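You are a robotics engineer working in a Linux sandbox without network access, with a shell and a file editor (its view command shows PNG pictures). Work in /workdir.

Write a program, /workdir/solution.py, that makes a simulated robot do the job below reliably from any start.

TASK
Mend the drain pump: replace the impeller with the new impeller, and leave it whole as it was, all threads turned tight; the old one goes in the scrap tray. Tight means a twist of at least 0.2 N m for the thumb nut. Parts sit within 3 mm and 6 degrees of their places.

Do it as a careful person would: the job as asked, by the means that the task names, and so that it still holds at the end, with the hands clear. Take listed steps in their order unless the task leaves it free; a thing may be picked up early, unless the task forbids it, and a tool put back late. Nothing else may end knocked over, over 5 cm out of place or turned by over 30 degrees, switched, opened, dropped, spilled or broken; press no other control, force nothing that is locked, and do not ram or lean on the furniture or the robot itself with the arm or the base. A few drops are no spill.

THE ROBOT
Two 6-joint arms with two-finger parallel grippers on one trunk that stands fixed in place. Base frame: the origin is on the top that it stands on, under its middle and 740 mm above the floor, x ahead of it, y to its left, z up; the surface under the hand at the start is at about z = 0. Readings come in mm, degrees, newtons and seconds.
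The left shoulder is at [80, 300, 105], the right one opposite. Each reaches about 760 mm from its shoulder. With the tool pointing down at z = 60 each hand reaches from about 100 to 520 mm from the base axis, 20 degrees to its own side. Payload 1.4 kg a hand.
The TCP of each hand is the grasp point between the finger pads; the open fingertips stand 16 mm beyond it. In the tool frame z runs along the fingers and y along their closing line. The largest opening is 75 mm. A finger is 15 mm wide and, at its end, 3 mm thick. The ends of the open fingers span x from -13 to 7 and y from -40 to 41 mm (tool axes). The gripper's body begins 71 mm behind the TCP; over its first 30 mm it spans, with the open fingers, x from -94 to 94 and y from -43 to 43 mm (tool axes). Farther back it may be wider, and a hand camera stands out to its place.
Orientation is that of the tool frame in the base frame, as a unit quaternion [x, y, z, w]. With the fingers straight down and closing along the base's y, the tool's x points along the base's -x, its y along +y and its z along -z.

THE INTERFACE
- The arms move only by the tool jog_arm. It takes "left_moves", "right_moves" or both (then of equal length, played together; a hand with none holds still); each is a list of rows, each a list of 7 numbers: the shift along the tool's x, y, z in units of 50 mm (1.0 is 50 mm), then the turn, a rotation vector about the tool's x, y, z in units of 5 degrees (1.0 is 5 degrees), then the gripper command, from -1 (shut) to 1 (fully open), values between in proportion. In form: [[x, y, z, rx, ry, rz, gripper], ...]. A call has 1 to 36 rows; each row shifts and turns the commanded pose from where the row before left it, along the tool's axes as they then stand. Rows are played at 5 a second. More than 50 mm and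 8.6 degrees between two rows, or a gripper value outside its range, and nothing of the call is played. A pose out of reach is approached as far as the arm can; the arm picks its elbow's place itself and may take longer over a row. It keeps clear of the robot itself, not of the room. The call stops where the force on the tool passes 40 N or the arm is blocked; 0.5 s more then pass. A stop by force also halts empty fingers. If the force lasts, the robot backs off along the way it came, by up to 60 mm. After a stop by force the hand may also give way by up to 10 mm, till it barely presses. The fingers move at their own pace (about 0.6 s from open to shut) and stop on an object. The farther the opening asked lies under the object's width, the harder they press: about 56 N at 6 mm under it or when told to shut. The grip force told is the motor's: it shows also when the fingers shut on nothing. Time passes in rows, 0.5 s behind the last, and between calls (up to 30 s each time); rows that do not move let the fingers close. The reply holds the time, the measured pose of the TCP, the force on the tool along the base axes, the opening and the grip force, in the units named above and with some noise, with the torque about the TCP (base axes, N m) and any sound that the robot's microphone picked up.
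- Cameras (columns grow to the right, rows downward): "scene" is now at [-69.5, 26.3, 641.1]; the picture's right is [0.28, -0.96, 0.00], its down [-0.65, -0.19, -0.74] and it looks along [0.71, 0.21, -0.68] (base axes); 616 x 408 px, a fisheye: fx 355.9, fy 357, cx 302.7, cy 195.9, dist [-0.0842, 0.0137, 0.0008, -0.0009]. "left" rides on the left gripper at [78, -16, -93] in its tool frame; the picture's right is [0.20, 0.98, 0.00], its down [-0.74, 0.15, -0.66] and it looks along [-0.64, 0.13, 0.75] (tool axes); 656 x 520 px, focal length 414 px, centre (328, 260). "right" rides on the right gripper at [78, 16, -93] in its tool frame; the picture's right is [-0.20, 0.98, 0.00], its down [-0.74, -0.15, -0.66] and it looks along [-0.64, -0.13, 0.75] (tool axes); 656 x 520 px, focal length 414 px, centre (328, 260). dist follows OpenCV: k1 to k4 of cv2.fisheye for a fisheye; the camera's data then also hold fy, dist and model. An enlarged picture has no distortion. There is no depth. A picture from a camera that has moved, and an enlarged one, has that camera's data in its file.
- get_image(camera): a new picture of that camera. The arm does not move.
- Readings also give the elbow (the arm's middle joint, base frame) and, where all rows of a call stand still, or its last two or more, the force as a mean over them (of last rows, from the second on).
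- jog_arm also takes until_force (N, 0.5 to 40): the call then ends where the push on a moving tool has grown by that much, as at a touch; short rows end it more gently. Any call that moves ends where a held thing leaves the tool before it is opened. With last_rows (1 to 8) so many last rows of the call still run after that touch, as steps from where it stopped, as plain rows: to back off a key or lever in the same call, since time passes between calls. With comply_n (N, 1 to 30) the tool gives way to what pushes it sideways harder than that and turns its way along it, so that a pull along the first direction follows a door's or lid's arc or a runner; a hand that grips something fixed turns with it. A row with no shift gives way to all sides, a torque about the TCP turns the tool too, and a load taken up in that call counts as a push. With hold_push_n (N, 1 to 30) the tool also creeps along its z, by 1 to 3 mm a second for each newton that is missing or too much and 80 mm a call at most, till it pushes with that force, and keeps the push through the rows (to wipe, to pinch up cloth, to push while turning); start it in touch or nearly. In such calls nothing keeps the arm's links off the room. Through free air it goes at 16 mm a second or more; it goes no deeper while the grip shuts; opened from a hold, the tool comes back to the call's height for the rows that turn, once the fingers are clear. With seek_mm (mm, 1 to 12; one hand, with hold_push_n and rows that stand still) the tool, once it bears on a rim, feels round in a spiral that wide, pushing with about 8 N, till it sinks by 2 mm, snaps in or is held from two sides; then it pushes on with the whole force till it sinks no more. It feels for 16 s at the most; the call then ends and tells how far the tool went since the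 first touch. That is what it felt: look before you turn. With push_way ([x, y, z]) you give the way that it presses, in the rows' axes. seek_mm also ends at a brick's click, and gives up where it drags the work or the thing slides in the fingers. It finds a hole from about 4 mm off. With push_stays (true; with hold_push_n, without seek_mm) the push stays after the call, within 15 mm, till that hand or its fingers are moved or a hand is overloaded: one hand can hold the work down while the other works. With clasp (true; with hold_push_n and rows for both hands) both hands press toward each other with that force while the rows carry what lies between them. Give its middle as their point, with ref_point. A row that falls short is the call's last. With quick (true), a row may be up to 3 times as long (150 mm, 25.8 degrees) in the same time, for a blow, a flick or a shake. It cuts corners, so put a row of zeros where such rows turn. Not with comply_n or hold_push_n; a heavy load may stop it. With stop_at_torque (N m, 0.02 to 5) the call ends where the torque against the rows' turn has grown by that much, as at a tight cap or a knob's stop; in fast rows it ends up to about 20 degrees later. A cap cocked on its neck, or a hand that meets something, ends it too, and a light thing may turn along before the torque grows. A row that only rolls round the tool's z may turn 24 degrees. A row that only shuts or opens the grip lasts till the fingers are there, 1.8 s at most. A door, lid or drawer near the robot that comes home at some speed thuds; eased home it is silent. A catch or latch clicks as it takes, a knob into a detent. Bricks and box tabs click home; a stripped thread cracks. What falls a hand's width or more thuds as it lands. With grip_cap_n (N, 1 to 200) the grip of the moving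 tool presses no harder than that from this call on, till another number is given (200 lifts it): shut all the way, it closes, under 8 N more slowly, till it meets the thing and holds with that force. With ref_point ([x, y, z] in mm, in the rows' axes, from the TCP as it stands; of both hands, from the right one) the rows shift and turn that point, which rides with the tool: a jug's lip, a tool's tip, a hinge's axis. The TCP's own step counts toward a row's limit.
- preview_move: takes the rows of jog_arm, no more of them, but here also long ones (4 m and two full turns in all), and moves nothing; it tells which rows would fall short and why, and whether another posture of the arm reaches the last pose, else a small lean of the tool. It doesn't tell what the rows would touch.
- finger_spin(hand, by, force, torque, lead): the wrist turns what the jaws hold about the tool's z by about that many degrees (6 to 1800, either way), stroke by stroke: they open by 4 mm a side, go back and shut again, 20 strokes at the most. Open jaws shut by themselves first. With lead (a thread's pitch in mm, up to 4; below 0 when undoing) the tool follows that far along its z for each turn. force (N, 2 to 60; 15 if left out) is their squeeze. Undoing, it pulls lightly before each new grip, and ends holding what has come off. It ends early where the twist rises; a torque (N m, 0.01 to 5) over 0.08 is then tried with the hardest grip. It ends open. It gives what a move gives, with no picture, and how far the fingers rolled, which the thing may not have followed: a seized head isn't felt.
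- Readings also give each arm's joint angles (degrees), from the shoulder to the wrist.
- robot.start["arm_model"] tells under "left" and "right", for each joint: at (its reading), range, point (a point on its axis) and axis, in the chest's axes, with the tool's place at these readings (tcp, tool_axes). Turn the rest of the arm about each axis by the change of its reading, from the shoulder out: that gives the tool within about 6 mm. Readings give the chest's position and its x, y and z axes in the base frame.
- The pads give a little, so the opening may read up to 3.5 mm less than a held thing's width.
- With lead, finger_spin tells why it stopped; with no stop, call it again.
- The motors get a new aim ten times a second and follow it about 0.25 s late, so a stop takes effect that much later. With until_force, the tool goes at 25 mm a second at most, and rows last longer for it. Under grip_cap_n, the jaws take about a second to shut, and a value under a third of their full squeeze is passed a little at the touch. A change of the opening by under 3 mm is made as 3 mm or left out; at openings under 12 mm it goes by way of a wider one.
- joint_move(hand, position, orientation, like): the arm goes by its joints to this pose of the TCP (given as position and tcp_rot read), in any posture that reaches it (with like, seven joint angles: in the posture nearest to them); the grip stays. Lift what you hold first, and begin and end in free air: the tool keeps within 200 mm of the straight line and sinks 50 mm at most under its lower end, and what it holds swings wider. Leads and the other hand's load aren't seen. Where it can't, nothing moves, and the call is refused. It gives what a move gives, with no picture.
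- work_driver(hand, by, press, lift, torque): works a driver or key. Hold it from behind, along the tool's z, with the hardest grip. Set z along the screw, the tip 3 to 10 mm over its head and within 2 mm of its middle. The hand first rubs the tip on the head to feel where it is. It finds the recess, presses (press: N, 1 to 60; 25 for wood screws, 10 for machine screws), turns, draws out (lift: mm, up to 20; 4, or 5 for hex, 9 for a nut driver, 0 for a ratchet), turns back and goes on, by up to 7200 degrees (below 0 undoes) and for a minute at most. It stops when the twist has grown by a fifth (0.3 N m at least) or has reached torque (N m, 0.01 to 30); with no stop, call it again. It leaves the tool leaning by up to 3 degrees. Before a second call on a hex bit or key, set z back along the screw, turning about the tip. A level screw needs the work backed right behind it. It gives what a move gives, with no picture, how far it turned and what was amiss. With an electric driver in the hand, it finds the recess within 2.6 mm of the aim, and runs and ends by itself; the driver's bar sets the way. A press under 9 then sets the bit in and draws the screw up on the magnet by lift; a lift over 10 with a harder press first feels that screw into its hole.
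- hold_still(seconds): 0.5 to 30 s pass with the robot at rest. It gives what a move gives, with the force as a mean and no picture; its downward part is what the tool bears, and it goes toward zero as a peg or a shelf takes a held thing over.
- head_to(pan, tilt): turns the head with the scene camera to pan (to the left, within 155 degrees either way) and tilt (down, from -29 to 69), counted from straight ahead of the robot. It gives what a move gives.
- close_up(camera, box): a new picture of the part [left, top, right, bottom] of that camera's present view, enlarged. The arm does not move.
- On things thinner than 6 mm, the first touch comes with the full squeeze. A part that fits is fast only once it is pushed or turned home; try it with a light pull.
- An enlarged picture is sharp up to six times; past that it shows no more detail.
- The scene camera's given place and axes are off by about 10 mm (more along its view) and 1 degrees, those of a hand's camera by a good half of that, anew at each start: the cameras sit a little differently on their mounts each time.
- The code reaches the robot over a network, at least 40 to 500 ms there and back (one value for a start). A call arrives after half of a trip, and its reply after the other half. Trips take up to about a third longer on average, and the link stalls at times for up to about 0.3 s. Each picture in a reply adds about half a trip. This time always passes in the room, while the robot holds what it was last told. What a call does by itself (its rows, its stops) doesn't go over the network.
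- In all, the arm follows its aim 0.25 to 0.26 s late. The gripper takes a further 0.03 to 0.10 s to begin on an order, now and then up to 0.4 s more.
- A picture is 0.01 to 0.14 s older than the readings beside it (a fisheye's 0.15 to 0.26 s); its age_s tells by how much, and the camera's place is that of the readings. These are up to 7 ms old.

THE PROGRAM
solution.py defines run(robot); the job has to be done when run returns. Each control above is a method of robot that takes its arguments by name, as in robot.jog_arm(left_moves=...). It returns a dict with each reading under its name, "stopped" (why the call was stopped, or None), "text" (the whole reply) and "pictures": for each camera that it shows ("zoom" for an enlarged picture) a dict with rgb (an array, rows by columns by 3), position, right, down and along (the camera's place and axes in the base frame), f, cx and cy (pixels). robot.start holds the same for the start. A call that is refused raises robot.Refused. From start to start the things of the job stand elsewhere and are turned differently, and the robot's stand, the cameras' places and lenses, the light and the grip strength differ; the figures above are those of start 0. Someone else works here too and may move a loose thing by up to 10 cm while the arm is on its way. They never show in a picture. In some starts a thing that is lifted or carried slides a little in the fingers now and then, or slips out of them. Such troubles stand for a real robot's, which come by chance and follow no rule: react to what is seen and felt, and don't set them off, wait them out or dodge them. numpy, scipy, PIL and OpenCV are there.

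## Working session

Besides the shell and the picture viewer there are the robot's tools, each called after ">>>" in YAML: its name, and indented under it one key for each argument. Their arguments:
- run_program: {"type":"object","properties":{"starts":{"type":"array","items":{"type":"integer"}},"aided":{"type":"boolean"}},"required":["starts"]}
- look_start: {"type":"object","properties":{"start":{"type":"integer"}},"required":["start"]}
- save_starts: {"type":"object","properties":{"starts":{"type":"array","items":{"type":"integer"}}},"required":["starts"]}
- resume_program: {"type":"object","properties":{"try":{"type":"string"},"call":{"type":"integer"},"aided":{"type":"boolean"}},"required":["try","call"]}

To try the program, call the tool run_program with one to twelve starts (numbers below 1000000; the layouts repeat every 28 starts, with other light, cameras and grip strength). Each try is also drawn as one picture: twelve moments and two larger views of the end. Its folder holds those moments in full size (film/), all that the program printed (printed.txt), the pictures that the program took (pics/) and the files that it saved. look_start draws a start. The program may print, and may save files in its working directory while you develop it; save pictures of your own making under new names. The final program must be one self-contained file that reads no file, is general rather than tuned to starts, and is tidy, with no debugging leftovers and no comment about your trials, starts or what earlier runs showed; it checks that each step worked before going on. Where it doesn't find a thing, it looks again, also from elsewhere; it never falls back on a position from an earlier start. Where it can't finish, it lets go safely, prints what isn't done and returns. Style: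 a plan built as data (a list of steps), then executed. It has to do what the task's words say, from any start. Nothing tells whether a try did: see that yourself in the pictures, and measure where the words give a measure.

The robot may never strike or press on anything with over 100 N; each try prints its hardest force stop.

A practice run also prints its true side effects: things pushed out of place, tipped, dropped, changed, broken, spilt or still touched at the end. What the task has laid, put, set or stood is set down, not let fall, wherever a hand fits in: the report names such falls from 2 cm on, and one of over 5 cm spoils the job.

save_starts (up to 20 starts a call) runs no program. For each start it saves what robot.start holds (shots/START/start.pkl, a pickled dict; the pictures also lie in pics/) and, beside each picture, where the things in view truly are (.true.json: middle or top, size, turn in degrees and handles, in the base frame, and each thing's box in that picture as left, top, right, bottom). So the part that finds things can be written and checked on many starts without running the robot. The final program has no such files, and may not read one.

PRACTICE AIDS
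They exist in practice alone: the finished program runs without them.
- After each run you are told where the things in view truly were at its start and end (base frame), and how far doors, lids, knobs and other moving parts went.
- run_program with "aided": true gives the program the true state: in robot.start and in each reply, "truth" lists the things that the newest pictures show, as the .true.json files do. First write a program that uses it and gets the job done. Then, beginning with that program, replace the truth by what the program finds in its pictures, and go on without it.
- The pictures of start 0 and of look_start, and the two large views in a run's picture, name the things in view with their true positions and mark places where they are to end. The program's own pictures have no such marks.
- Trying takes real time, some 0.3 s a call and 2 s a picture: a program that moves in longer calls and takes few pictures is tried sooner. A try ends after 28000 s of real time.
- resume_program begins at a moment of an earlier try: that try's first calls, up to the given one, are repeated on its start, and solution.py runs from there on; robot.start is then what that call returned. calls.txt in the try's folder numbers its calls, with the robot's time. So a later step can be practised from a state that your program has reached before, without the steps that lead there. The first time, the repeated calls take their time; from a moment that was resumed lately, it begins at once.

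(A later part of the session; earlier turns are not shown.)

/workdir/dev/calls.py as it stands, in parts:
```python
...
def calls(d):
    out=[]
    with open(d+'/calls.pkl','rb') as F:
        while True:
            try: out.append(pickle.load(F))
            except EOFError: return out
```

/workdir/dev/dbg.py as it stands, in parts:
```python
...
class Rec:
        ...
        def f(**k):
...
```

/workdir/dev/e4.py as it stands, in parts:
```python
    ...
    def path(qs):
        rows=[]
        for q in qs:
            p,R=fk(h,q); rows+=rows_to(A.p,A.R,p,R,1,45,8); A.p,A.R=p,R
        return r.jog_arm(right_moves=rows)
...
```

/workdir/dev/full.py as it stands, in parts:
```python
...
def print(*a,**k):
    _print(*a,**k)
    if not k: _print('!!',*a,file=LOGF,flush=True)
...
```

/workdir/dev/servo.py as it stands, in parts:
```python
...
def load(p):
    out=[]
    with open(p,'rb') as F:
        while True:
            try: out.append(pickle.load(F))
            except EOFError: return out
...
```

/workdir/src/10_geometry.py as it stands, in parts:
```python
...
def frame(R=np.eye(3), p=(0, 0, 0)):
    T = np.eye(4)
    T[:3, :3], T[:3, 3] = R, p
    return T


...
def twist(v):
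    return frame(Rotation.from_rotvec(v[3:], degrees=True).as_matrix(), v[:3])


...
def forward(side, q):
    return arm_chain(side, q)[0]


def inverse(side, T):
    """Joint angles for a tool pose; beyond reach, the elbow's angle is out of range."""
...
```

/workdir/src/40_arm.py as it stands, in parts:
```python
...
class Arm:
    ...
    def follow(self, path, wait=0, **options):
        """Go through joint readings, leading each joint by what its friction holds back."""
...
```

```bash
cd /workdir; cat > /tmp/a.py <<'E'
import sys; sys.path.insert(0,'/workdir/dev'); from servo import *
d='runs/027_start0'; C=calls(d); cmd={}; Q={}
F={f['n']:f for f in load(d+'/follow.pkl')}
for n,name,k,e in C:
    if name not in('jog_arm','joint_move'): continue
    side=k.get('hand') or ('left' if 'left_moves' in k else 'right')
    if name=='joint_move': cmd[side]=frame(Rotation.from_quat(k['orientation']).as_matrix(),k['position'])
    elif n in F: cmd[side]=forward(side,F[n]['cmd'])
    elif side in cmd:
        for r in k[side+'_moves']: cmd[side]=cmd[side]@twist(np.array(r[:6])*[50,50,50,5,5,5])
    q=inverse(side,frame(Rotation.from_quat(e[side+'_tcp_rot']).as_matrix(),e[side+'_position']))
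    c=inverse(side,cmd[side])
    if side in Q and (82<n<96 or 308<n<330 or 545<n<575): print(n,F[n]['who'][:5] if n in F else 'nudge',' | '.join(f'{a:5.2f} {b:5.2f} {x:5.2f}' for a,b,x in zip(c-q,q-Q[side][0],c-Q[side][1])))
    Q[side]=q,c
E
python /tmp/a.py
```

```text
84 lower -0.01 -0.13 -0.47 |  0.11  0.20  0.20 |  0.27  0.99  1.06 | -0.23 -1.02 -1.32 | -0.36  0.16  0.36 | -0.24  0.11  0.29
85 lower  0.17  0.12  0.30 | -0.04  0.35  0.21 |  0.50  0.52  0.76 | -0.31 -0.88 -0.96 | -0.56 -0.19 -0.39 | -0.17 -0.38 -0.31
86 lower -0.04 -0.06 -0.27 |  0.05 -0.22 -0.14 | -0.08  1.34  0.75 | -0.09 -1.19 -0.97 | -0.17  0.13  0.52 |  0.19  0.44  0.80
87 lower -0.06  0.16  0.14 |  0.45  0.74  1.15 | -0.01  1.76  1.83 | -0.19 -2.34 -2.44 | -0.47 -0.16 -0.46 | -0.53 -0.08 -0.80
88 lower -0.06 -0.37 -0.37 |  0.40  0.77  0.72 |  0.15  1.60  1.76 | -0.22 -2.45 -2.48 |  0.11  0.00  0.58 | -0.11 -0.38  0.04
89 lower  0.13  0.46  0.65 |  0.26  0.98  0.83 |  0.21  1.63  1.69 | -0.14 -2.59 -2.52 |  0.01  0.10 -0.01 |  0.19  0.45  0.76
90 lower -0.52 -0.05 -0.70 |  0.20  0.43  0.37 |  0.16  0.71  0.65 | -0.03 -1.14 -1.02 | -0.35 -0.01 -0.36 | -0.56 -0.05 -0.80
91 lower -0.42 -0.10  0.00 |  0.17  0.41  0.38 |  0.41  0.38  0.64 | -0.34 -0.71 -1.03 | -0.21 -0.10  0.04 | -0.47 -0.09  0.00
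92 lower -0.13 -0.10  0.19 |  0.50  0.07  0.40 |  0.86  0.19  0.63 | -0.94 -0.43 -1.03 |  0.18 -0.01  0.38 | -0.27 -0.00  0.20
93 lower  0.20 -0.10  0.23 |  0.90  0.03  0.42 |  1.45  0.03  0.62 | -1.94 -0.04 -1.04 |  0.22 -0.02  0.02 | -0.23 -0.04  0.00
94 nudge  0.03 -0.03 -0.20 |  0.05 -0.05 -0.90 |  0.06 -0.06 -1.45 | -0.10  0.10  1.94 | -0.00  0.00 -0.22 | -0.07  0.07  0.23
95 nudge  0.03  0.00  0.00 |  0.06 -0.01  0.00 |  0.05  0.01  0.00 | -0.11  0.01  0.00 |  0.01 -0.01  0.00 |  0.03 -0.09  0.00
310 line -0.09 -0.33  0.03 |  0.13 -1.16 -0.71 |  0.61 14.20 15.05 | -0.92 -11.94 -14.05 | -0.71 -0.00 -0.21 | -0.29 -1.32 -1.17
312 line  0.10  0.31  0.50 |  0.68  0.07  0.62 |  0.43  1.48  1.29 | -0.82 -1.62 -1.53 | -0.71 -0.28 -0.29 |  0.48  0.11  0.88
314 line  0.45  0.08  0.44 |  0.76  0.07  0.15 |  0.50  0.71  0.78 | -1.08 -0.68 -0.94 | -0.21 -0.57 -0.07 |  0.48  0.22  0.22
316 nudge  0.42  0.08  0.04 |  0.77  0.36  0.37 |  0.65  0.14  0.30 | -1.13 -0.50 -0.55 |  0.41  0.28  0.89 |  0.55  0.29  0.35
318 nudge -0.13 -0.20 -0.74 |  0.14 -0.10 -0.72 |  0.50  0.16  0.02 | -1.01 -0.23 -0.11 |  0.38  0.20  0.16 | -0.05 -0.29 -0.88
320 nudge -0.29 -0.09 -0.25 |  0.33  0.08  0.27 | -0.27 -0.10 -0.88 | -0.01  0.64  1.64 |  0.31  0.29  0.23 |  0.16  0.31  0.52
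322 nudge -0.04  0.04  0.28 |  0.08 -0.08 -0.32 | -0.02  0.07  0.32 | -0.73 -0.19 -0.91 | -0.06 -0.45 -0.83 |  0.02 -0.06 -0.19
324 lower  0.03  0.25  0.32 |  0.41  0.01  0.33 |  0.37  0.83  1.22 | -0.78 -1.05 -1.10 |  0.40  0.30  0.76 |  0.10  0.07  0.15
325 lower -0.19 -0.32 -0.54 |  0.57 -0.01  0.15 |  0.38  0.84  0.85 | -0.84 -0.85 -0.91 | -0.17 -0.53 -1.10 |  0.18 -0.26 -0.18
326 lower  0.05  0.46  0.70 |  0.55  0.10  0.07 |  0.64  0.58  0.83 | -0.95 -0.79 -0.90 |  0.22  0.71  1.10 |  0.09  0.54  0.46
327 lower -0.33 -0.32 -0.70 |  0.69 -0.05  0.08 |  0.10  1.36  0.82 | -0.56 -1.30 -0.90 | -0.47 -0.42 -1.10 | -0.36 -0.35 -0.80
328 lower -0.25  0.32  0.39 |  0.76  0.03  0.10 |  0.93 -0.03  0.81 | -1.45 -0.02 -0.90 |  0.22  0.17  0.86 |  0.02  0.13  0.51
329 lower -0.35 -0.29 -0.39 |  1.03 -0.16  0.11 |  1.46  0.26  0.79 | -2.04 -0.32 -0.90 | -0.26 -0.14 -0.62 | -0.16 -0.18 -0.35
546 lower -0.21 -0.34 -0.70 | -0.05 -0.58 -0.16 |  0.93  0.79  1.13 | -1.11 -0.78 -0.97 | -0.57 -0.13 -0.93 |  0.01 -0.12 -0.01
547 lower  0.17  0.28  0.67 |  1.11 -0.50  0.66 |  1.19  0.84  1.10 | -1.32 -0.75 -0.96 | -0.10  0.00  0.47 |  0.29  0.03  0.31
549 line -0.21 -0.43 -0.81 |  0.53  1.45  0.87 | -1.31 -2.93 -5.44 |  0.73  3.21  5.26 | -0.32 -0.49 -0.71 |  0.05 -0.09 -0.33
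551 nudge -0.18 -0.43 -0.41 |  0.32  0.26  0.05 | -0.56 -1.40 -0.65 |  0.51  0.23  0.01 |  0.35  0.18  0.86 |  0.04 -0.08 -0.09
553 nudge  0.06  0.36  0.60 | -0.47  0.01 -0.78 |  0.93 -0.13  1.37 | -0.68  0.12 -1.07 | -0.11  0.07 -0.39 |  0.14  0.25  0.35
555 nudge  0.13 -0.12 -0.05 | -0.47 -0.08 -0.08 |  0.37  0.93  0.37 | -0.34 -0.39 -0.05 | -0.24 -0.41 -0.54 | -0.19 -0.18 -0.51
557 lower  0.28 -0.02  0.13 | -0.75  0.01 -0.27 |  0.66  1.11  1.40 | -0.95 -0.92 -1.52 |  0.32  0.15  0.70 |  0.15  0.06  0.40
558 lower  0.28  0.06  0.05 | -0.33 -0.59 -0.17 |  0.99  0.81  1.14 | -1.08 -0.84 -0.97 | -0.05 -0.19 -0.55 |  0.07 -0.07 -0.16
559 lower  0.31 -0.16 -0.13 |  0.40 -0.67  0.05 |  1.13  0.97  1.11 | -1.19 -0.86 -0.96 |  0.49  0.15  0.68 |  0.32 -0.06  0.19
560 lower  0.25  0.30  0.25 |  1.61 -0.74  0.47 |  1.15  1.07  1.09 | -1.14 -1.00 -0.96 | -0.08  0.03 -0.54 |  0.34  0.15  0.17
562 line  0.10  0.31  0.16 |  0.65  1.74  0.78 | -1.32 -3.45 -5.93 |  0.78  3.87  5.79 | -0.60 -0.10 -0.61 |  0.10 -0.01 -0.25
564 nudge  0.00 -0.41 -0.51 |  0.64  0.23  0.22 | -0.58 -1.42 -0.68 |  0.43  0.43  0.08 | -0.52 -0.28 -0.21 |  0.07 -0.11 -0.15
566 nudge -0.07  0.09  0.02 |  0.07 -0.05 -0.63 |  0.61  0.15  1.34 | -0.54 -0.15 -1.11 |  0.19  0.42  1.13 | -0.03 -0.01 -0.11
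568 lower -0.12 -0.34 -0.38 | -0.11  0.13 -0.05 |  0.22  1.11  0.72 | -0.63 -0.63 -0.72 | -0.12 -0.62 -0.92 | -0.18  0.03 -0.11
569 lower  0.40  0.15  0.67 | -0.50 -0.21 -0.60 |  0.38  1.00  1.17 | -0.67 -0.94 -0.98 |  0.77  0.21  1.10 | -0.14 -0.12 -0.08
570 lower  0.24 -0.08 -0.24 |  0.08 -0.74 -0.17 |  0.50  1.02  1.14 | -0.74 -0.90 -0.97 |  0.69  0.07  0.00 |  0.07  0.12  0.33
571 lower  0.07  0.37  0.20 |  0.89 -0.16  0.65 |  1.31  0.31  1.11 | -1.41 -0.30 -0.96 |  0.67 -0.00 -0.02 | -0.26  0.01 -0.32
572 lower -0.25 -0.33 -0.66 |  1.27 -0.51 -0.13 |  1.62  0.78  1.09 | -1.64 -0.73 -0.96 |  0.62  0.06  0.01 | -0.17 -0.13 -0.03
574 line -0.25 -0.43 -0.43 |  0.58  1.96  1.28 | -1.18 -3.80 -6.59 |  0.77  3.59  6.00 |  0.14 -0.23 -0.70 | -0.47 -0.23 -0.53
```

```bash
cd /workdir && ls && wc -l src/*.py dev/*.py && cat mk.sh && cat src/10_geometry.py src/20_shapes.py
```

```text
dev
mk.sh
mont.py
pics
runs
shots
solution.py
src
start0
   151 src/10_geometry.py
   139 src/20_shapes.py
   226 src/30_vision.py
   168 src/40_arm.py
   134 src/50_things.py
   178 src/60_bench.py
   137 src/70_scout.py
   283 src/75_skills.py
    53 src/80_plan.py
    29 dev/base0.py
    34 dev/bundle.py
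    58 dev/bundle2.py
     7 dev/calls.py
    58 dev/dbg.py
    23 dev/e1.py
    25 dev/e10.py
     9 dev/e11.py
    10 dev/e12.py
    15 dev/e13.py
    22 dev/e14.py
    15 dev/e15.py
    12 dev/e16.py
    11 dev/e17.py
    27 dev/e18.py
    17 dev/e19.py
    21 dev/e2.py
    17 dev/e3.py
    22 dev/e4.py
    13 dev/e5.py
    21 dev/e6.py
    23 dev/e7.py
    27 dev/e8.py
    19 dev/e9.py
     6 dev/ed.py
    30 dev/fitguard.py
    18 dev/fric.py
    55 dev/full.py
    19 dev/hdr.py
    29 dev/kin.py
    21 dev/lib.py
     9 dev/mates.py
    12 dev/model0.py
    20 dev/servo.py
    45 dev/stiff.py
    44 dev/t_plan.py
    29 dev/t_spots.py
    16 dev/tight.py
    12 dev/vis0.py
   136 dev/vis1.py
    43 dev/x0.py
  2548 total
#!/bin/bash
# mk.sh [python line] : src + logging harness (+ a line such as 'UNTIL=6' or 'RESUME="/workdir/runs/../step4.pkl"')
cd /workdir; cat src/*.py dev/dbg.py dev/full.py > solution.py; for l in "$@"; do echo "$l" >> solution.py; done
python -c "import ast;ast.parse(open('solution.py').read())"
"""Mend the drain pump: swap its impeller, scrap the old one, and close it up tight.

Lengths are in mm and angles in degrees. A pose is a 4 x 4 matrix.
"""
from collections import namedtuple
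from functools import lru_cache
from itertools import product

import cv2
import numpy as np
from scipy.spatial.transform import Rotation


class Trouble(Exception):
    """A step did not work."""


# ---------------------------------------------------------------- geometry

def rx(angle):
    c, s = np.cos(np.radians(angle)), np.sin(np.radians(angle))
    return np.array([[1, 0, 0], [0, c, -s], [0, s, c]])


def ry(angle):
    c, s = np.cos(np.radians(angle)), np.sin(np.radians(angle))
    return np.array([[c, 0, s], [0, 1, 0], [-s, 0, c]])


def rz(angle):
    c, s = np.cos(np.radians(angle)), np.sin(np.radians(angle))
    return np.array([[c, -s, 0], [s, c, 0], [0, 0, 1]])


def frame(R=np.eye(3), p=(0, 0, 0)):
    T = np.eye(4)
    T[:3, :3], T[:3, 3] = R, p
    return T


def shift(x=0, y=0, z=0):
    return frame(p=(x, y, z))


def inv(T):
    return frame(T[:3, :3].T, -T[:3, :3].T @ T[:3, 3])


def act(T, points):
    return np.asarray(points, float) @ T[:3, :3].T + T[:3, 3]


def twist(v):
    return frame(Rotation.from_rotvec(v[3:], degrees=True).as_matrix(), v[:3])


def untwist(T):
    return np.r_[T[:3, 3], Rotation.from_matrix(T[:3, :3]).as_rotvec(degrees=True)]


def norm(v, axis=None):
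    return np.linalg.norm(v, axis=axis)


def wrap(angle, period=360):
    return (angle + period / 2) % period - period / 2


def heading(T):
    return np.degrees(np.arctan2(T[1, 0], T[0, 0]))


def lean(T):
    """The angle between a pose's z and the upright."""
    return np.degrees(np.arccos(np.clip(T[2, 2], -1, 1)))


def standing(xy, yaw=0, z=0):
    return frame(rz(yaw), (xy[0], xy[1], z))


def pointing_down(p, yaw, tilt=0):
    """A tool pose; with a tilt the fingers point away from the hand's camera."""
    return frame(rz(yaw) @ np.diag([-1., 1, -1]) @ ry(-tilt), p)


def between(A, B, mm, degrees=6):
    """Poses along the straight way from A to B, without A."""
    v = untwist(inv(A) @ B)
    n = int(np.ceil(max(norm(v[:3]) / mm, norm(v[3:]) / degrees, 1e-6)))
    return [A @ twist(v * (i + 1) / n) for i in range(n)]


# -------------------------------------------------------------- kinematics

SIDE = {'left': 1, 'right': -1}
LIMITS = np.array([[-148, 173], [-88, 118], [2, 175], [-88, 88], [2, 178], [-118, 118]], float)
UPPER_ARM, FOREARM, FOREARM_BEND, WRIST = 264.0, 252.24, 13.76, 74.0
WRIST_TO_TCP = np.array([44.2, 0, 166.2])


def arm_root(side):
    return np.array([60., 300 * SIDE[side], 105])


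def arm_chain(side, q):
    """The tool's pose, and the places of shoulder, elbow and both wrist joints."""
    s = SIDE[side]
    R = rz(-s * q[0])
    joints = [arm_root(side) + R @ [20, 0, 0]]
    links = (0, 0, UPPER_ARM), ry(-FOREARM_BEND) @ [0, 0, FOREARM], (0, 0, WRIST)
    for angle, link in zip(q[1:4], links):
        R = R @ ry(angle)
        joints.append(joints[-1] + R @ link)
    R = R @ rx(-s * (q[4] - 90)) @ rz(-s * q[5])
    return frame(R, joints[-1] + R @ WRIST_TO_TCP), np.array(joints)


def forward(side, q):
    return arm_chain(side, q)[0]


def inverse(side, T):
    """Joint angles for a tool pose; beyond reach, the elbow's angle is out of range."""
    s, R = SIDE[side], T[:3, :3]
    w = T[:3, 3] - R @ WRIST_TO_TCP - arm_root(side)
    swing = np.degrees(np.arctan2(w[1], w[0]))
    R = rz(-swing) @ R
    yaw = np.degrees(np.arcsin(np.clip(-R[1, 2], -1, 1)))
    pitch = np.degrees(np.arctan2(R[0, 2], R[2, 2])) % 360
    R = rx(-yaw) @ ry(-pitch) @ R
    roll = np.degrees(np.arctan2(R[1, 0], R[0, 0]))
    out = np.hypot(w[0], w[1]) - 20 - WRIST * np.sin(np.radians(pitch))
    up = w[2] - WRIST * np.cos(np.radians(pitch))
    c = (out ** 2 + up ** 2 - UPPER_ARM ** 2 - FOREARM ** 2) / (2 * UPPER_ARM * FOREARM)
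    bend = np.arccos(c) if abs(c) <= 1 else -1.
    shoulder = np.degrees(np.arctan2(out, up) - np.arctan2(FOREARM * np.sin(bend), UPPER_ARM + FOREARM * c))
    elbow = np.degrees(bend) + FOREARM_BEND
    return np.array([-s * swing, shoulder, elbow, pitch - shoulder - elbow, 90 - s * yaw, -s * roll])


def joint_room(q):
    """How far the nearest joint is from its end."""
    return min((q - LIMITS[:, 0]).min(), (LIMITS[:, 1] - q).min())


def joint_steps(a, b, degrees):
    n = int(abs(b - a).max() / degrees) + 1
    return [a + (b - a) * (i + 1) / n for i in range(n)]


# ------------------------------------------------------------------ shapes

Solid = namedtuple('Solid', 'round colour R centre half')
ROD_AXES = {'x': ry(90), 'y': rx(-90), 'z': np.eye(3)}


def rod(colour, radius, low, high, at=(0, 0), axis='z'):
    centre = np.insert(np.array(at, float), 'xyz'.index(axis), (low + high) / 2)
    return Solid(True, colour, ROD_AXES[axis], centre, np.array([radius, radius, (high - low) / 2]))


def block(colour, x, y, z, R=np.eye(3)):
    spans = np.array([x, y, z], float)
    return Solid(False, colour, R, R @ spans.mean(1), (spans[:, 1] - spans[:, 0]) / 2)


def strut(a, b, radius):
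    """A rod from one point to another."""
    way = np.subtract(b, a)
    R = rz(np.degrees(np.arctan2(way[1], way[0]))) @ ry(np.degrees(np.arccos(way[2] / norm(way))))
    return Solid(True, 'robot', R, np.add(a, b) / 2, np.array([radius, radius, norm(way) / 2]))


def both(size):
    return -size, size


def hole(radius, z, at=(0, 0)):
    return rod('black', radius, z, z + .05, at)


def moved(shape, T):
    return [s._replace(R=T[:3, :3] @ s.R, centre=act(T, s.centre)) for s in shape]


def bounds(shape):
    """The lowest and highest x, y and z of a shape."""
    corners = np.array([s.centre + way * (abs(s.R) @ s.half) for s in shape for way in both(1)])
    return np.c_[corners.min(0), corners.max(0)]


def impeller(colour):
    vanes = [block(colour, both(18.5), both(1), (0, 12), rz(angle)) for angle in (0, 60, 120)]
    return [rod(colour, 18.9, 0, 1.8), rod(colour, 7.2, 0, 23.8), *vanes]


# Each shape stands on z = 0, with the line of the pump's two studs along x.
STUD, STUD_TOP, SHAFT_TOP = 46, 138, 79
BASE = [
    block('slate', both(75), both(49.9), (0, 4.5)),
    block('black', both(29.9), both(22.1), (4.5, 33)),
    block('copper', both(18), (22, 42.8), (8.7, 39.6)),
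    rod('black', 17, 33, 52.5),
    rod('black', 32.9, 52.5, 59.1),
    block('black', both(55.2), both(10.1), (53.6, 58.7)),
    rod('red', 29.1, 59.1, 64.1),
    hole(23.2, 64.1),
    rod('steel', 2.9, 64.1, 77.3),
    *[rod('steel', 4, 4.5, 6.2, (x, y)) for x in both(65.5) for y in both(40.2)],
    *[rod('steel', 2.6, 58.7, 137.1, (x, 0)) for x in both(STUD)]]
VOLUTE = [
    rod('grey', 27.9, 0, 30),
    block('grey', both(40), both(1.5), (0, 30)),
    rod('grey', 9.3, 0, 65.7, (18.5, 13.6), 'x'),
    *[rod('grey', 8, 0, 30, (x, 0)) for x in both(STUD)],
    *[hole(3.4, 30, (x, 0)) for x in both(STUD)],
    hole(9.2, 30)]
CHAMBER = [
    rod('blue', 27.6, 0, 26.1),
    block('blue', both(40), both(1.5), (0, 28.7)),
    rod('blue', 9.4, -67.5, 0, (-18.2, 14.2), 'x'),
    rod('black', 20.4, 26.1, 29.9),
    block('black', both(2.8), both(17.8), (29.9, 33.4)),
    *[rod('blue', 8, 0, 29.9, (x, 0)) for x in both(STUD)],
    *[hole(3.4, 29.9, (x, 0)) for x in both(STUD)]]
NUT = [rod('brass', 12.7, 5.4, 15), rod('brass', 7.1, 0, 5.4), hole(3, 15)]
TRAY_FLOOR = 4
TRAY = [
    block('red', both(55), both(50), (0, TRAY_FLOOR)),
    *[block('red', (53.5, 55), both(50), (0, 21), rz(angle)) for angle in (0, 180)],
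    *[block('red', both(55), (48.5, 50), (0, 21), rz(angle)) for angle in (0, 180)]]
LEAFLET = [block('white', both(210), (0, 2), (0, 306), rx(-30)), block('white', both(210), (4, 193), (0, 2))]

# What the robot keeps its hands out of: the mast, its foot and the feet of the arms.
STAND = [
    strut((33, 0, 0), (-188, 0, 600), 28),
    rod('robot', 60, -50, 70, (-8, 0)),
    *[rod('robot', 67, -50, 135, (60, y)) for y in both(300)],
    *[rod('robot', 52, y - 110, y + 110, (60, 25), 'y') for y in both(300)]]

# The outer front edge and the inner back edge of a finger; y counts from its pad.
FINGER_EDGES = (
    np.array([[5.4, 3.53, 14], [5.38, 4.59, 8], [5.4, 6.01, 0], [5.32, 7.45, -8], [5.62, 10.31, -16],
              [5.56, 14.6, -26], [5.6, 18.75, -36], [5.54, 22.99, -46]]),
    np.array([[-9.17, .06, 14], [-21.84, .37, 0], [-34.64, 1.33, -14], [-47.53, 2.17, -28]]))


# ------------------------------------------------------------ keeping clear

class Obstacles:
    def __init__(self, solids):
        self.round, _, self.R, self.centre, self.half = (np.array(column) for column in zip(*solids))

    def gaps(self, balls):
        """How far each ball, given as x, y, z and radius, is from the nearest solid."""
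        p = abs((balls[:, :3] - self.centre[:, None]) @ self.R)
        p[self.round, :, 0] = p[self.round, :, 1] = norm(p[self.round, :, :2], 2)
        d = p - self.half[:, None]
        d[self.round, :, 1] = -np.inf
        return (norm(np.maximum(d, 0), 2) + np.minimum(d.max(2), 0)).min(0) - balls[:, 3]


@lru_cache(None)
def hand_balls(side, opening):
    """Balls that fill a hand and its camera, in the tool's frame."""
    balls = [(x, y, -92, 22) for x in (-74, -44, -14) for y in both(22)]
    balls += [(-44, 0, -130, 45), (20, 0, -92, 22), (52, -10 * SIDE[side], -95, 22), (87, -18 * SIDE[side], -104, 24)]
    balls += [(x, y, -63, 6) for x in range(-100, 1, 20) for y in both(opening / 2 + 19)]
    for z, thickness in (16, 3), (8, 5), (0, 6), (-10, 8), (-22, 12), (-36, 18), (-52, 24):
        back, r = -7 - .9 * (17 - z), thickness / 2
        balls += [(x, y, z, r) for x in np.linspace(back + r, 5.4 - r, int(2 - back / 14)) for y in both(opening / 2 + r)]
    return np.array(balls, float)


def arm_balls(side, q, hand):
    """The balls of a hand, followed by those of its arm, and the places of the arm's joints."""
    T, joints = arm_chain(side, q)
    along = np.array([.65, 1, 1.25, 1.5, 1.75, 2, 3])
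    links = [np.interp(along, range(4), column) for column in joints.T]
    return np.r_[np.c_[act(T, hand[:, :3]), hand[:, 3]], np.c_[(*links, [40, 55, 42, 40, 40, 48, 42])]], joints


def arm_solids(side, q):
    T, joints = arm_chain(side, q)
    links = [strut(a + .15 * (a - b), b + .15 * (b - a), 48) for a, b in zip(joints[:-1], joints[1:])]
    return [*links, *moved([block('robot', (-105, 110), both(55), (-150, -60)),
                            block('robot', (-70, 6), both(60), (-60, 18))], T)]
```

```bash
cd /workdir && cat src/30_vision.py
```

```text
# ------------------------------------------------ fitting shapes to pictures

Edges = namedtuple('Edges', 'points pixels normals weights')
Fit = namedtuple('Fit', 'pose cov score count')


class Picture:
    """A picture without distortion. Poses given to it are in its camera's frame."""

    def __init__(self, data, scale=1):
        self.rgb = cv2.resize(data['rgb'], None, fx=scale, fy=scale, interpolation=cv2.INTER_AREA)
        self.f, self.centre = data['f'] * scale, np.array([data['cx'], data['cy']]) * scale - .5
        self.size = np.array(self.rgb.shape[1::-1])
        U, _, V = np.linalg.svd(np.c_[data['right'], data['down'], data['along']])
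        self.camera = frame(U @ V, data['position'])
        self.hidden = np.zeros(self.rgb.shape[:2], np.uint8)
        root = np.sqrt(cv2.GaussianBlur(self.rgb.astype(np.float32), (0, 0), .7) + 8)
        grey = root.mean(2, keepdims=True)
        self.tones = np.concatenate([grey, 1.2 * (root - grey)], 2)
        self.ridge_maps = None

    def project(self, points):
        return points[..., :2] / np.maximum(points[..., 2:], 1) * self.f + self.centre

    def rays(self, pixels):
        return np.c_[(pixels - self.centre) / self.f, np.ones(len(pixels))]

    def hide(self, points, margin):
        """Leave the hull of these points out of all fits."""
        hull = cv2.convexHull(self.project(points).clip(-5000, 5000).astype(np.int32))
        cv2.fillConvexPoly(self.hidden, hull, 1)
        cv2.polylines(self.hidden, [hull], True, 1, 2 * margin)

    def shows(self, pixels):
        inside = ((pixels > 4) & (pixels < self.size - 5)).all(1)
        u, v = pixels[inside].round().astype(int).T
        inside[inside] = self.hidden[v, u] == 0
        return inside

    def cast(self, bodies, pixels):
        """Depth, solid's number and face normal of the first thing under each pixel."""
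        rays = self.rays(pixels)
        depth, which, normal = np.full(len(rays), 1e9), np.full(len(rays), -1), np.zeros((len(rays), 3))
        for k, (solid, T) in enumerate((s, T) for shape, T in bodies for s in shape):
            R = T[:3, :3] @ solid.R
            o, d = -(act(T, solid.centre) @ R) / solid.half, rays @ R / solid.half
            d[abs(d) < 1e-12] = 1e-12
            a, b = (-1 - o) / d, (1 - o) / d
            near, far = np.minimum(a, b), np.maximum(a, b)
            if solid.round:
                A, B = d[:, 0] ** 2 + d[:, 1] ** 2, d[:, :2] @ o[:2]
                D = B * B - A * (o[:2] @ o[:2] - 1)
                root = np.sqrt(np.maximum(D, 0))
                near[:, 0] = near[:, 1] = np.where(D > 0, (-B - root) / A, 1e9)
                far[:, 0] = far[:, 1] = (root - B) / A
            t = near.max(1)
            hit = np.flatnonzero((t < far.min(1)) & (t > 0) & (t < depth))
            face = near[hit].argmax(1)
            n = np.eye(3)[face] * -np.sign(d[hit])
            if solid.round:
                n = np.where(face[:, None] < 2, (o + t[hit, None] * d[hit]) * [1, 1, 0], n)
            depth[hit], which[hit], normal[hit] = t[hit], k, n @ R.T
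        return depth, which, normal

    def across(self, T, points, tangents):
        """Pixels and edge normals of points, and whether their edge is seen from its side."""
        seen = act(T, points)
        pixels = self.project(seen)
        step = self.project(act(T, points + .1 * tangents)) - pixels
        length = norm(step, 1) + 1e-9
        return pixels, step[:, ::-1] * [1, -1] / length[:, None], (seen[:, 2] > 20) & (length * seen[:, 2] > .02 * self.f)

    def edges(self, shape, T, others=(), gap=3.5):
        """The edges of a shape that should show, every few pixels."""
        step = gap * norm(act(T, shape[0].centre)) / self.f
        lines = [outline(solid, inv(T)[:3, 3], step) for solid in shape]
        points, tangents = (np.vstack(part) for part in zip(*lines))
        owner = np.repeat(np.arange(len(shape)), [len(p) for p, _ in lines])
        pixels, normals, ok = self.across(T, points, tangents)
        ok &= self.shows(pixels)
        points, owner, pixels, normals = points[ok], owner[ok], pixels[ok], normals[ok]
        bodies = [(shape, T), *others]
        beside = pixels + np.array([-2.5, -.3, .3, 2.5])[:, None, None] * normals
        depth, which, face = self.cast(bodies, beside.reshape(-1, 2))
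        depth, which, face = depth.reshape(4, -1), which.reshape(4, -1), face.reshape(4, -1, 3)
        colour = np.array([s.colour for body in bodies for s in body[0]] + [''])[which]
        crease = ((face[:-1] * face[1:]).sum(2) < .6) & (which[:-1] >= 0) & (which[1:] >= 0)
        contrast = colour[:-1] != colour[1:]
        ok = (which[1:3] == owner).any(0) & (depth[1:3].min(0) > act(T, points)[:, 2] - 2.5)
        ok &= ~(crease | contrast)[::2].any(0)
        ok &= contrast[1] | ((crease[1] | (abs(depth[1] - depth[2]) > 4)) & ~np.isin(colour[1], ('black', 'red')))
        return Edges(points[ok], pixels[ok], normals[ok], np.where(contrast[1], 1, .5)[ok])

    def match(self, edges, reach):
        """For each edge point the nearest strong change of tone across it, and its strength."""
        steps = np.arange(-reach - 2, reach + 2.01, .5)
        along, profile = edges.normals[:, ::-1] * [1, -1], 0
        for k in (-1.2, 0, 1.2):
            at = ((edges.pixels + k * along)[:, None] + steps[:, None] * edges.normals[:, None]).astype(np.float32)
            profile = profile + cv2.remap(self.tones, at, None, cv2.INTER_LINEAR, borderMode=cv2.BORDER_REPLICATE) / 3
        change, steps = norm(profile[:, 4:] - profile[:, :-4], 2), steps[3:-3]
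        before, here, after = change[:, :-2], change[:, 1:-1], change[:, 2:]
        merit = ((here >= after) & (here > before)) * np.minimum(here, 2) * np.exp(-.5 * (steps / (.8 * reach)) ** 2)
        best = np.arange(len(merit)), merit.argmax(1)
        a, b, c = before[best], here[best], after[best]
        offset = steps[best[1]] + .25 * np.clip((a - c) / np.minimum(a - 2 * b + c, -1e-6), -1, 1)
        return edges.pixels + offset[:, None] * edges.normals, (merit[best] > 0) * np.clip((b - .25) / .75, 0, 1)

    def ridges(self):
        """Half-size maps of edge strength, for eight directions."""
        if self.ridge_maps is None:
            soft = cv2.GaussianBlur(self.tones, (0, 0), 1.2)
            gx, gy = cv2.Sobel(soft, -1, 1, 0) / 8, cv2.Sobel(soft, -1, 0, 1) / 8
            maps = []
            for angle in np.arange(8) * np.pi / 8:
                c, s = np.float32([np.cos(angle), np.sin(angle)])
                m = np.clip(norm(gx * c + gy * s, 2) - 1.5 * norm(gy * c - gx * s, 2), 0, .35) * (self.hidden == 0)
                m = cv2.GaussianBlur(cv2.dilate(m, np.ones((3, 3))), (0, 0), 1.5)[::2, ::2]
                maps.append(m - .7 * cv2.blur(m, (15, 15)))
            self.ridge_maps = np.array(maps)
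        return self.ridge_maps

    def slide(self, edges, T, reach, scales):
        """Votes and poses, got by sliding and scaling the edges over the picture."""
        k, pad = int(reach / 2), 40
        maps = np.pad(self.ridges(), ((0, 0), (k + pad, k + pad), (k + pad, k + pad)))
        way = np.round(np.arctan2(edges.normals[:, 1], edges.normals[:, 0]) / np.pi * 8).astype(int) % 8
        middle = act(T, edges.points.mean(0))
        for scale in scales:
            scaled = frame(p=middle * (1 / scale - 1)) @ T
            at = (self.project(act(scaled, edges.points)) / 2).round().astype(int) + pad
            at = at.clip(0, np.array(maps.shape[:0:-1]) - 2 * k - 1)
            votes = sum(w * maps[a, v:v + 2 * k + 1, u:u + 2 * k + 1] for (u, v), a, w in zip(at, way, edges.weights))
            v, u = np.unravel_index(votes.argmax(), votes.shape)
            step = np.array([u - k, v - k]) * 2 * middle[2] / scale / self.f
            yield votes.max() / np.sqrt(edges.weights.sum()), shift(*step) @ scaled

    def refine(self, edges_at, expected, cov, T, reaches):
        """Pull a pose onto the picture's edges; cov tells how far it may be from the expected one."""
        trust = np.linalg.inv(cov)
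        for reach in reaches:
            edges = edges_at(T)
            if len(edges.points) < 12:
                return Fit(expected, cov, 0, 0)
            goals, strength = self.match(edges, reach)
            strength = strength * edges.weights
            for _ in range(4):
                seen = act(T, edges.points)
                miss = ((goals - self.project(seen)) * edges.normals).sum(1)
                slope = np.c_[edges.normals, -(edges.normals * seen[:, :2]).sum(1) / seen[:, 2]]
                slope = slope * (self.f / seen[:, 2:]) @ T[:3, :3]
                J = np.c_[slope, np.radians(np.cross(edges.points, slope))]
                w = strength / (1 + (miss / max(.6, reach / 3)) ** 2) ** 2 / 3
                H = J.T @ (J * w[:, None]) + trust
                T = T @ twist(np.linalg.solve(H, J.T @ (w * miss) - trust @ untwist(inv(expected) @ T)))
        return Fit(T, np.linalg.inv(H), (strength * (abs(miss) < 1)).sum() / edges.weights.sum(), len(miss))

    def fit(self, edges_at, expected, cov, wide=0, scales=(.89, .925, .96, 1, 1.04, 1.08, 1.12), turns=(0,)):
        """The best pose near the expected one, or within so many pixels of it at one of these turns."""
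        slid = []
        for guess in [expected @ frame(rz(turn)) for turn in turns if wide]:
            edges = edges_at(guess)
            if len(edges.points) >= 12:
                slid += [(votes, guess, T) for votes, T in self.slide(edges, guess, wide, scales)]
        starts = [(0, expected, expected), *sorted(slid, key=lambda start: -start[0])[:4]]
        return max((self.refine(edges_at, guess, cov, T, (10, 8, 6, 4, 3, 2)) for _, guess, T in starts),
                   key=lambda fit: fit.score)


def outline(solid, eye, step):
    """Points and tangents on a solid's edges and silhouettes."""
    points, tangents = [], []

    def line(through, axis):
        n = max(1, int(2 * solid.half[axis] / step))
        row = np.tile(np.array(through, float), (n, 1))
        row[:, axis] = (np.arange(n) + .5) / n * 2 - 1
        points.append(row)
        tangents.append(np.tile(np.eye(3)[axis], (n, 1)))

    if solid.round:
        a = np.linspace(0, 2 * np.pi, max(10, int(2 * np.pi * solid.half[0] / step)), endpoint=False)
        for end in both(1):
            points.append(np.c_[np.cos(a), np.sin(a), np.full(len(a), end)])
            tangents.append(np.c_[-np.sin(a), np.cos(a), 0 * a])
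        x, y, _ = (eye - solid.centre) @ solid.R / solid.half
        if np.hypot(x, y) > 1:
            for a in np.arctan2(y, x) + np.array(both(np.arccos(1 / np.hypot(x, y)))):
                line((np.cos(a), np.sin(a), 0), 2)
    else:
        for axis in range(3):
            for u in both(1):
                for v in both(1):
                    line(np.insert([u, v], axis, 0), axis)
    return np.vstack(points) * solid.half @ solid.R.T + solid.centre, np.vstack(tangents) @ solid.R.T


def finger_edges(picture, T, width):
    """The silhouettes of both fingers, as their own camera sees them."""
    points, tangents = [], []
    for side in both(1):
        for line in FINGER_EDGES:
            line = (line + [0, width / 2, 0]) * [1, side, 1]
            for a, b in zip(line[:-1], line[1:]):
                n = int(abs(a[2] - b[2]) / 1.5)
                points.append(a + (np.arange(n)[:, None] + .5) / n * (b - a))
                tangents.append(np.tile((b - a) / norm(b - a), (n, 1)))
    points = np.vstack(points)
    pixels, normals, ok = picture.across(T, points, np.vstack(tangents))
    ok &= picture.shows(pixels) & ((points[:, 0] > 0) | (np.sign(points[:, 1]) * inv(T)[1, 3] < width / 2 - 6))
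    return Edges(points[ok], pixels[ok], normals[ok], np.ones(ok.sum()))


def hide_gripper(picture, T, width):
    tip = [[5.4, 0, 17], [-7, 0, 17], [5.4, 3, 17], [5.4, 7.5, -8], [5.4, 0, -8], [-29, 1, -8]]
    root = [[5.4, 7.5, -8], [5.4, 0, -8], [-29, 1, -8], [5.5, 26, -52], [5.5, 26, -70], [5.5, 2, -70], [-78, 4, -60]]
    for side in both(1):
        for hull in (tip, root):
            picture.hide(act(T, (np.array(hull) + [0, width / 2, 0]) * [1, side, 1]), 4)
    picture.hide(act(T, [[x, y, z] for x in (-100, 4) for y in both(62) for z in (-57, -75)]), 4)


def spread(*deviations):
    return np.diag(np.square(np.array(deviations, float)))
```

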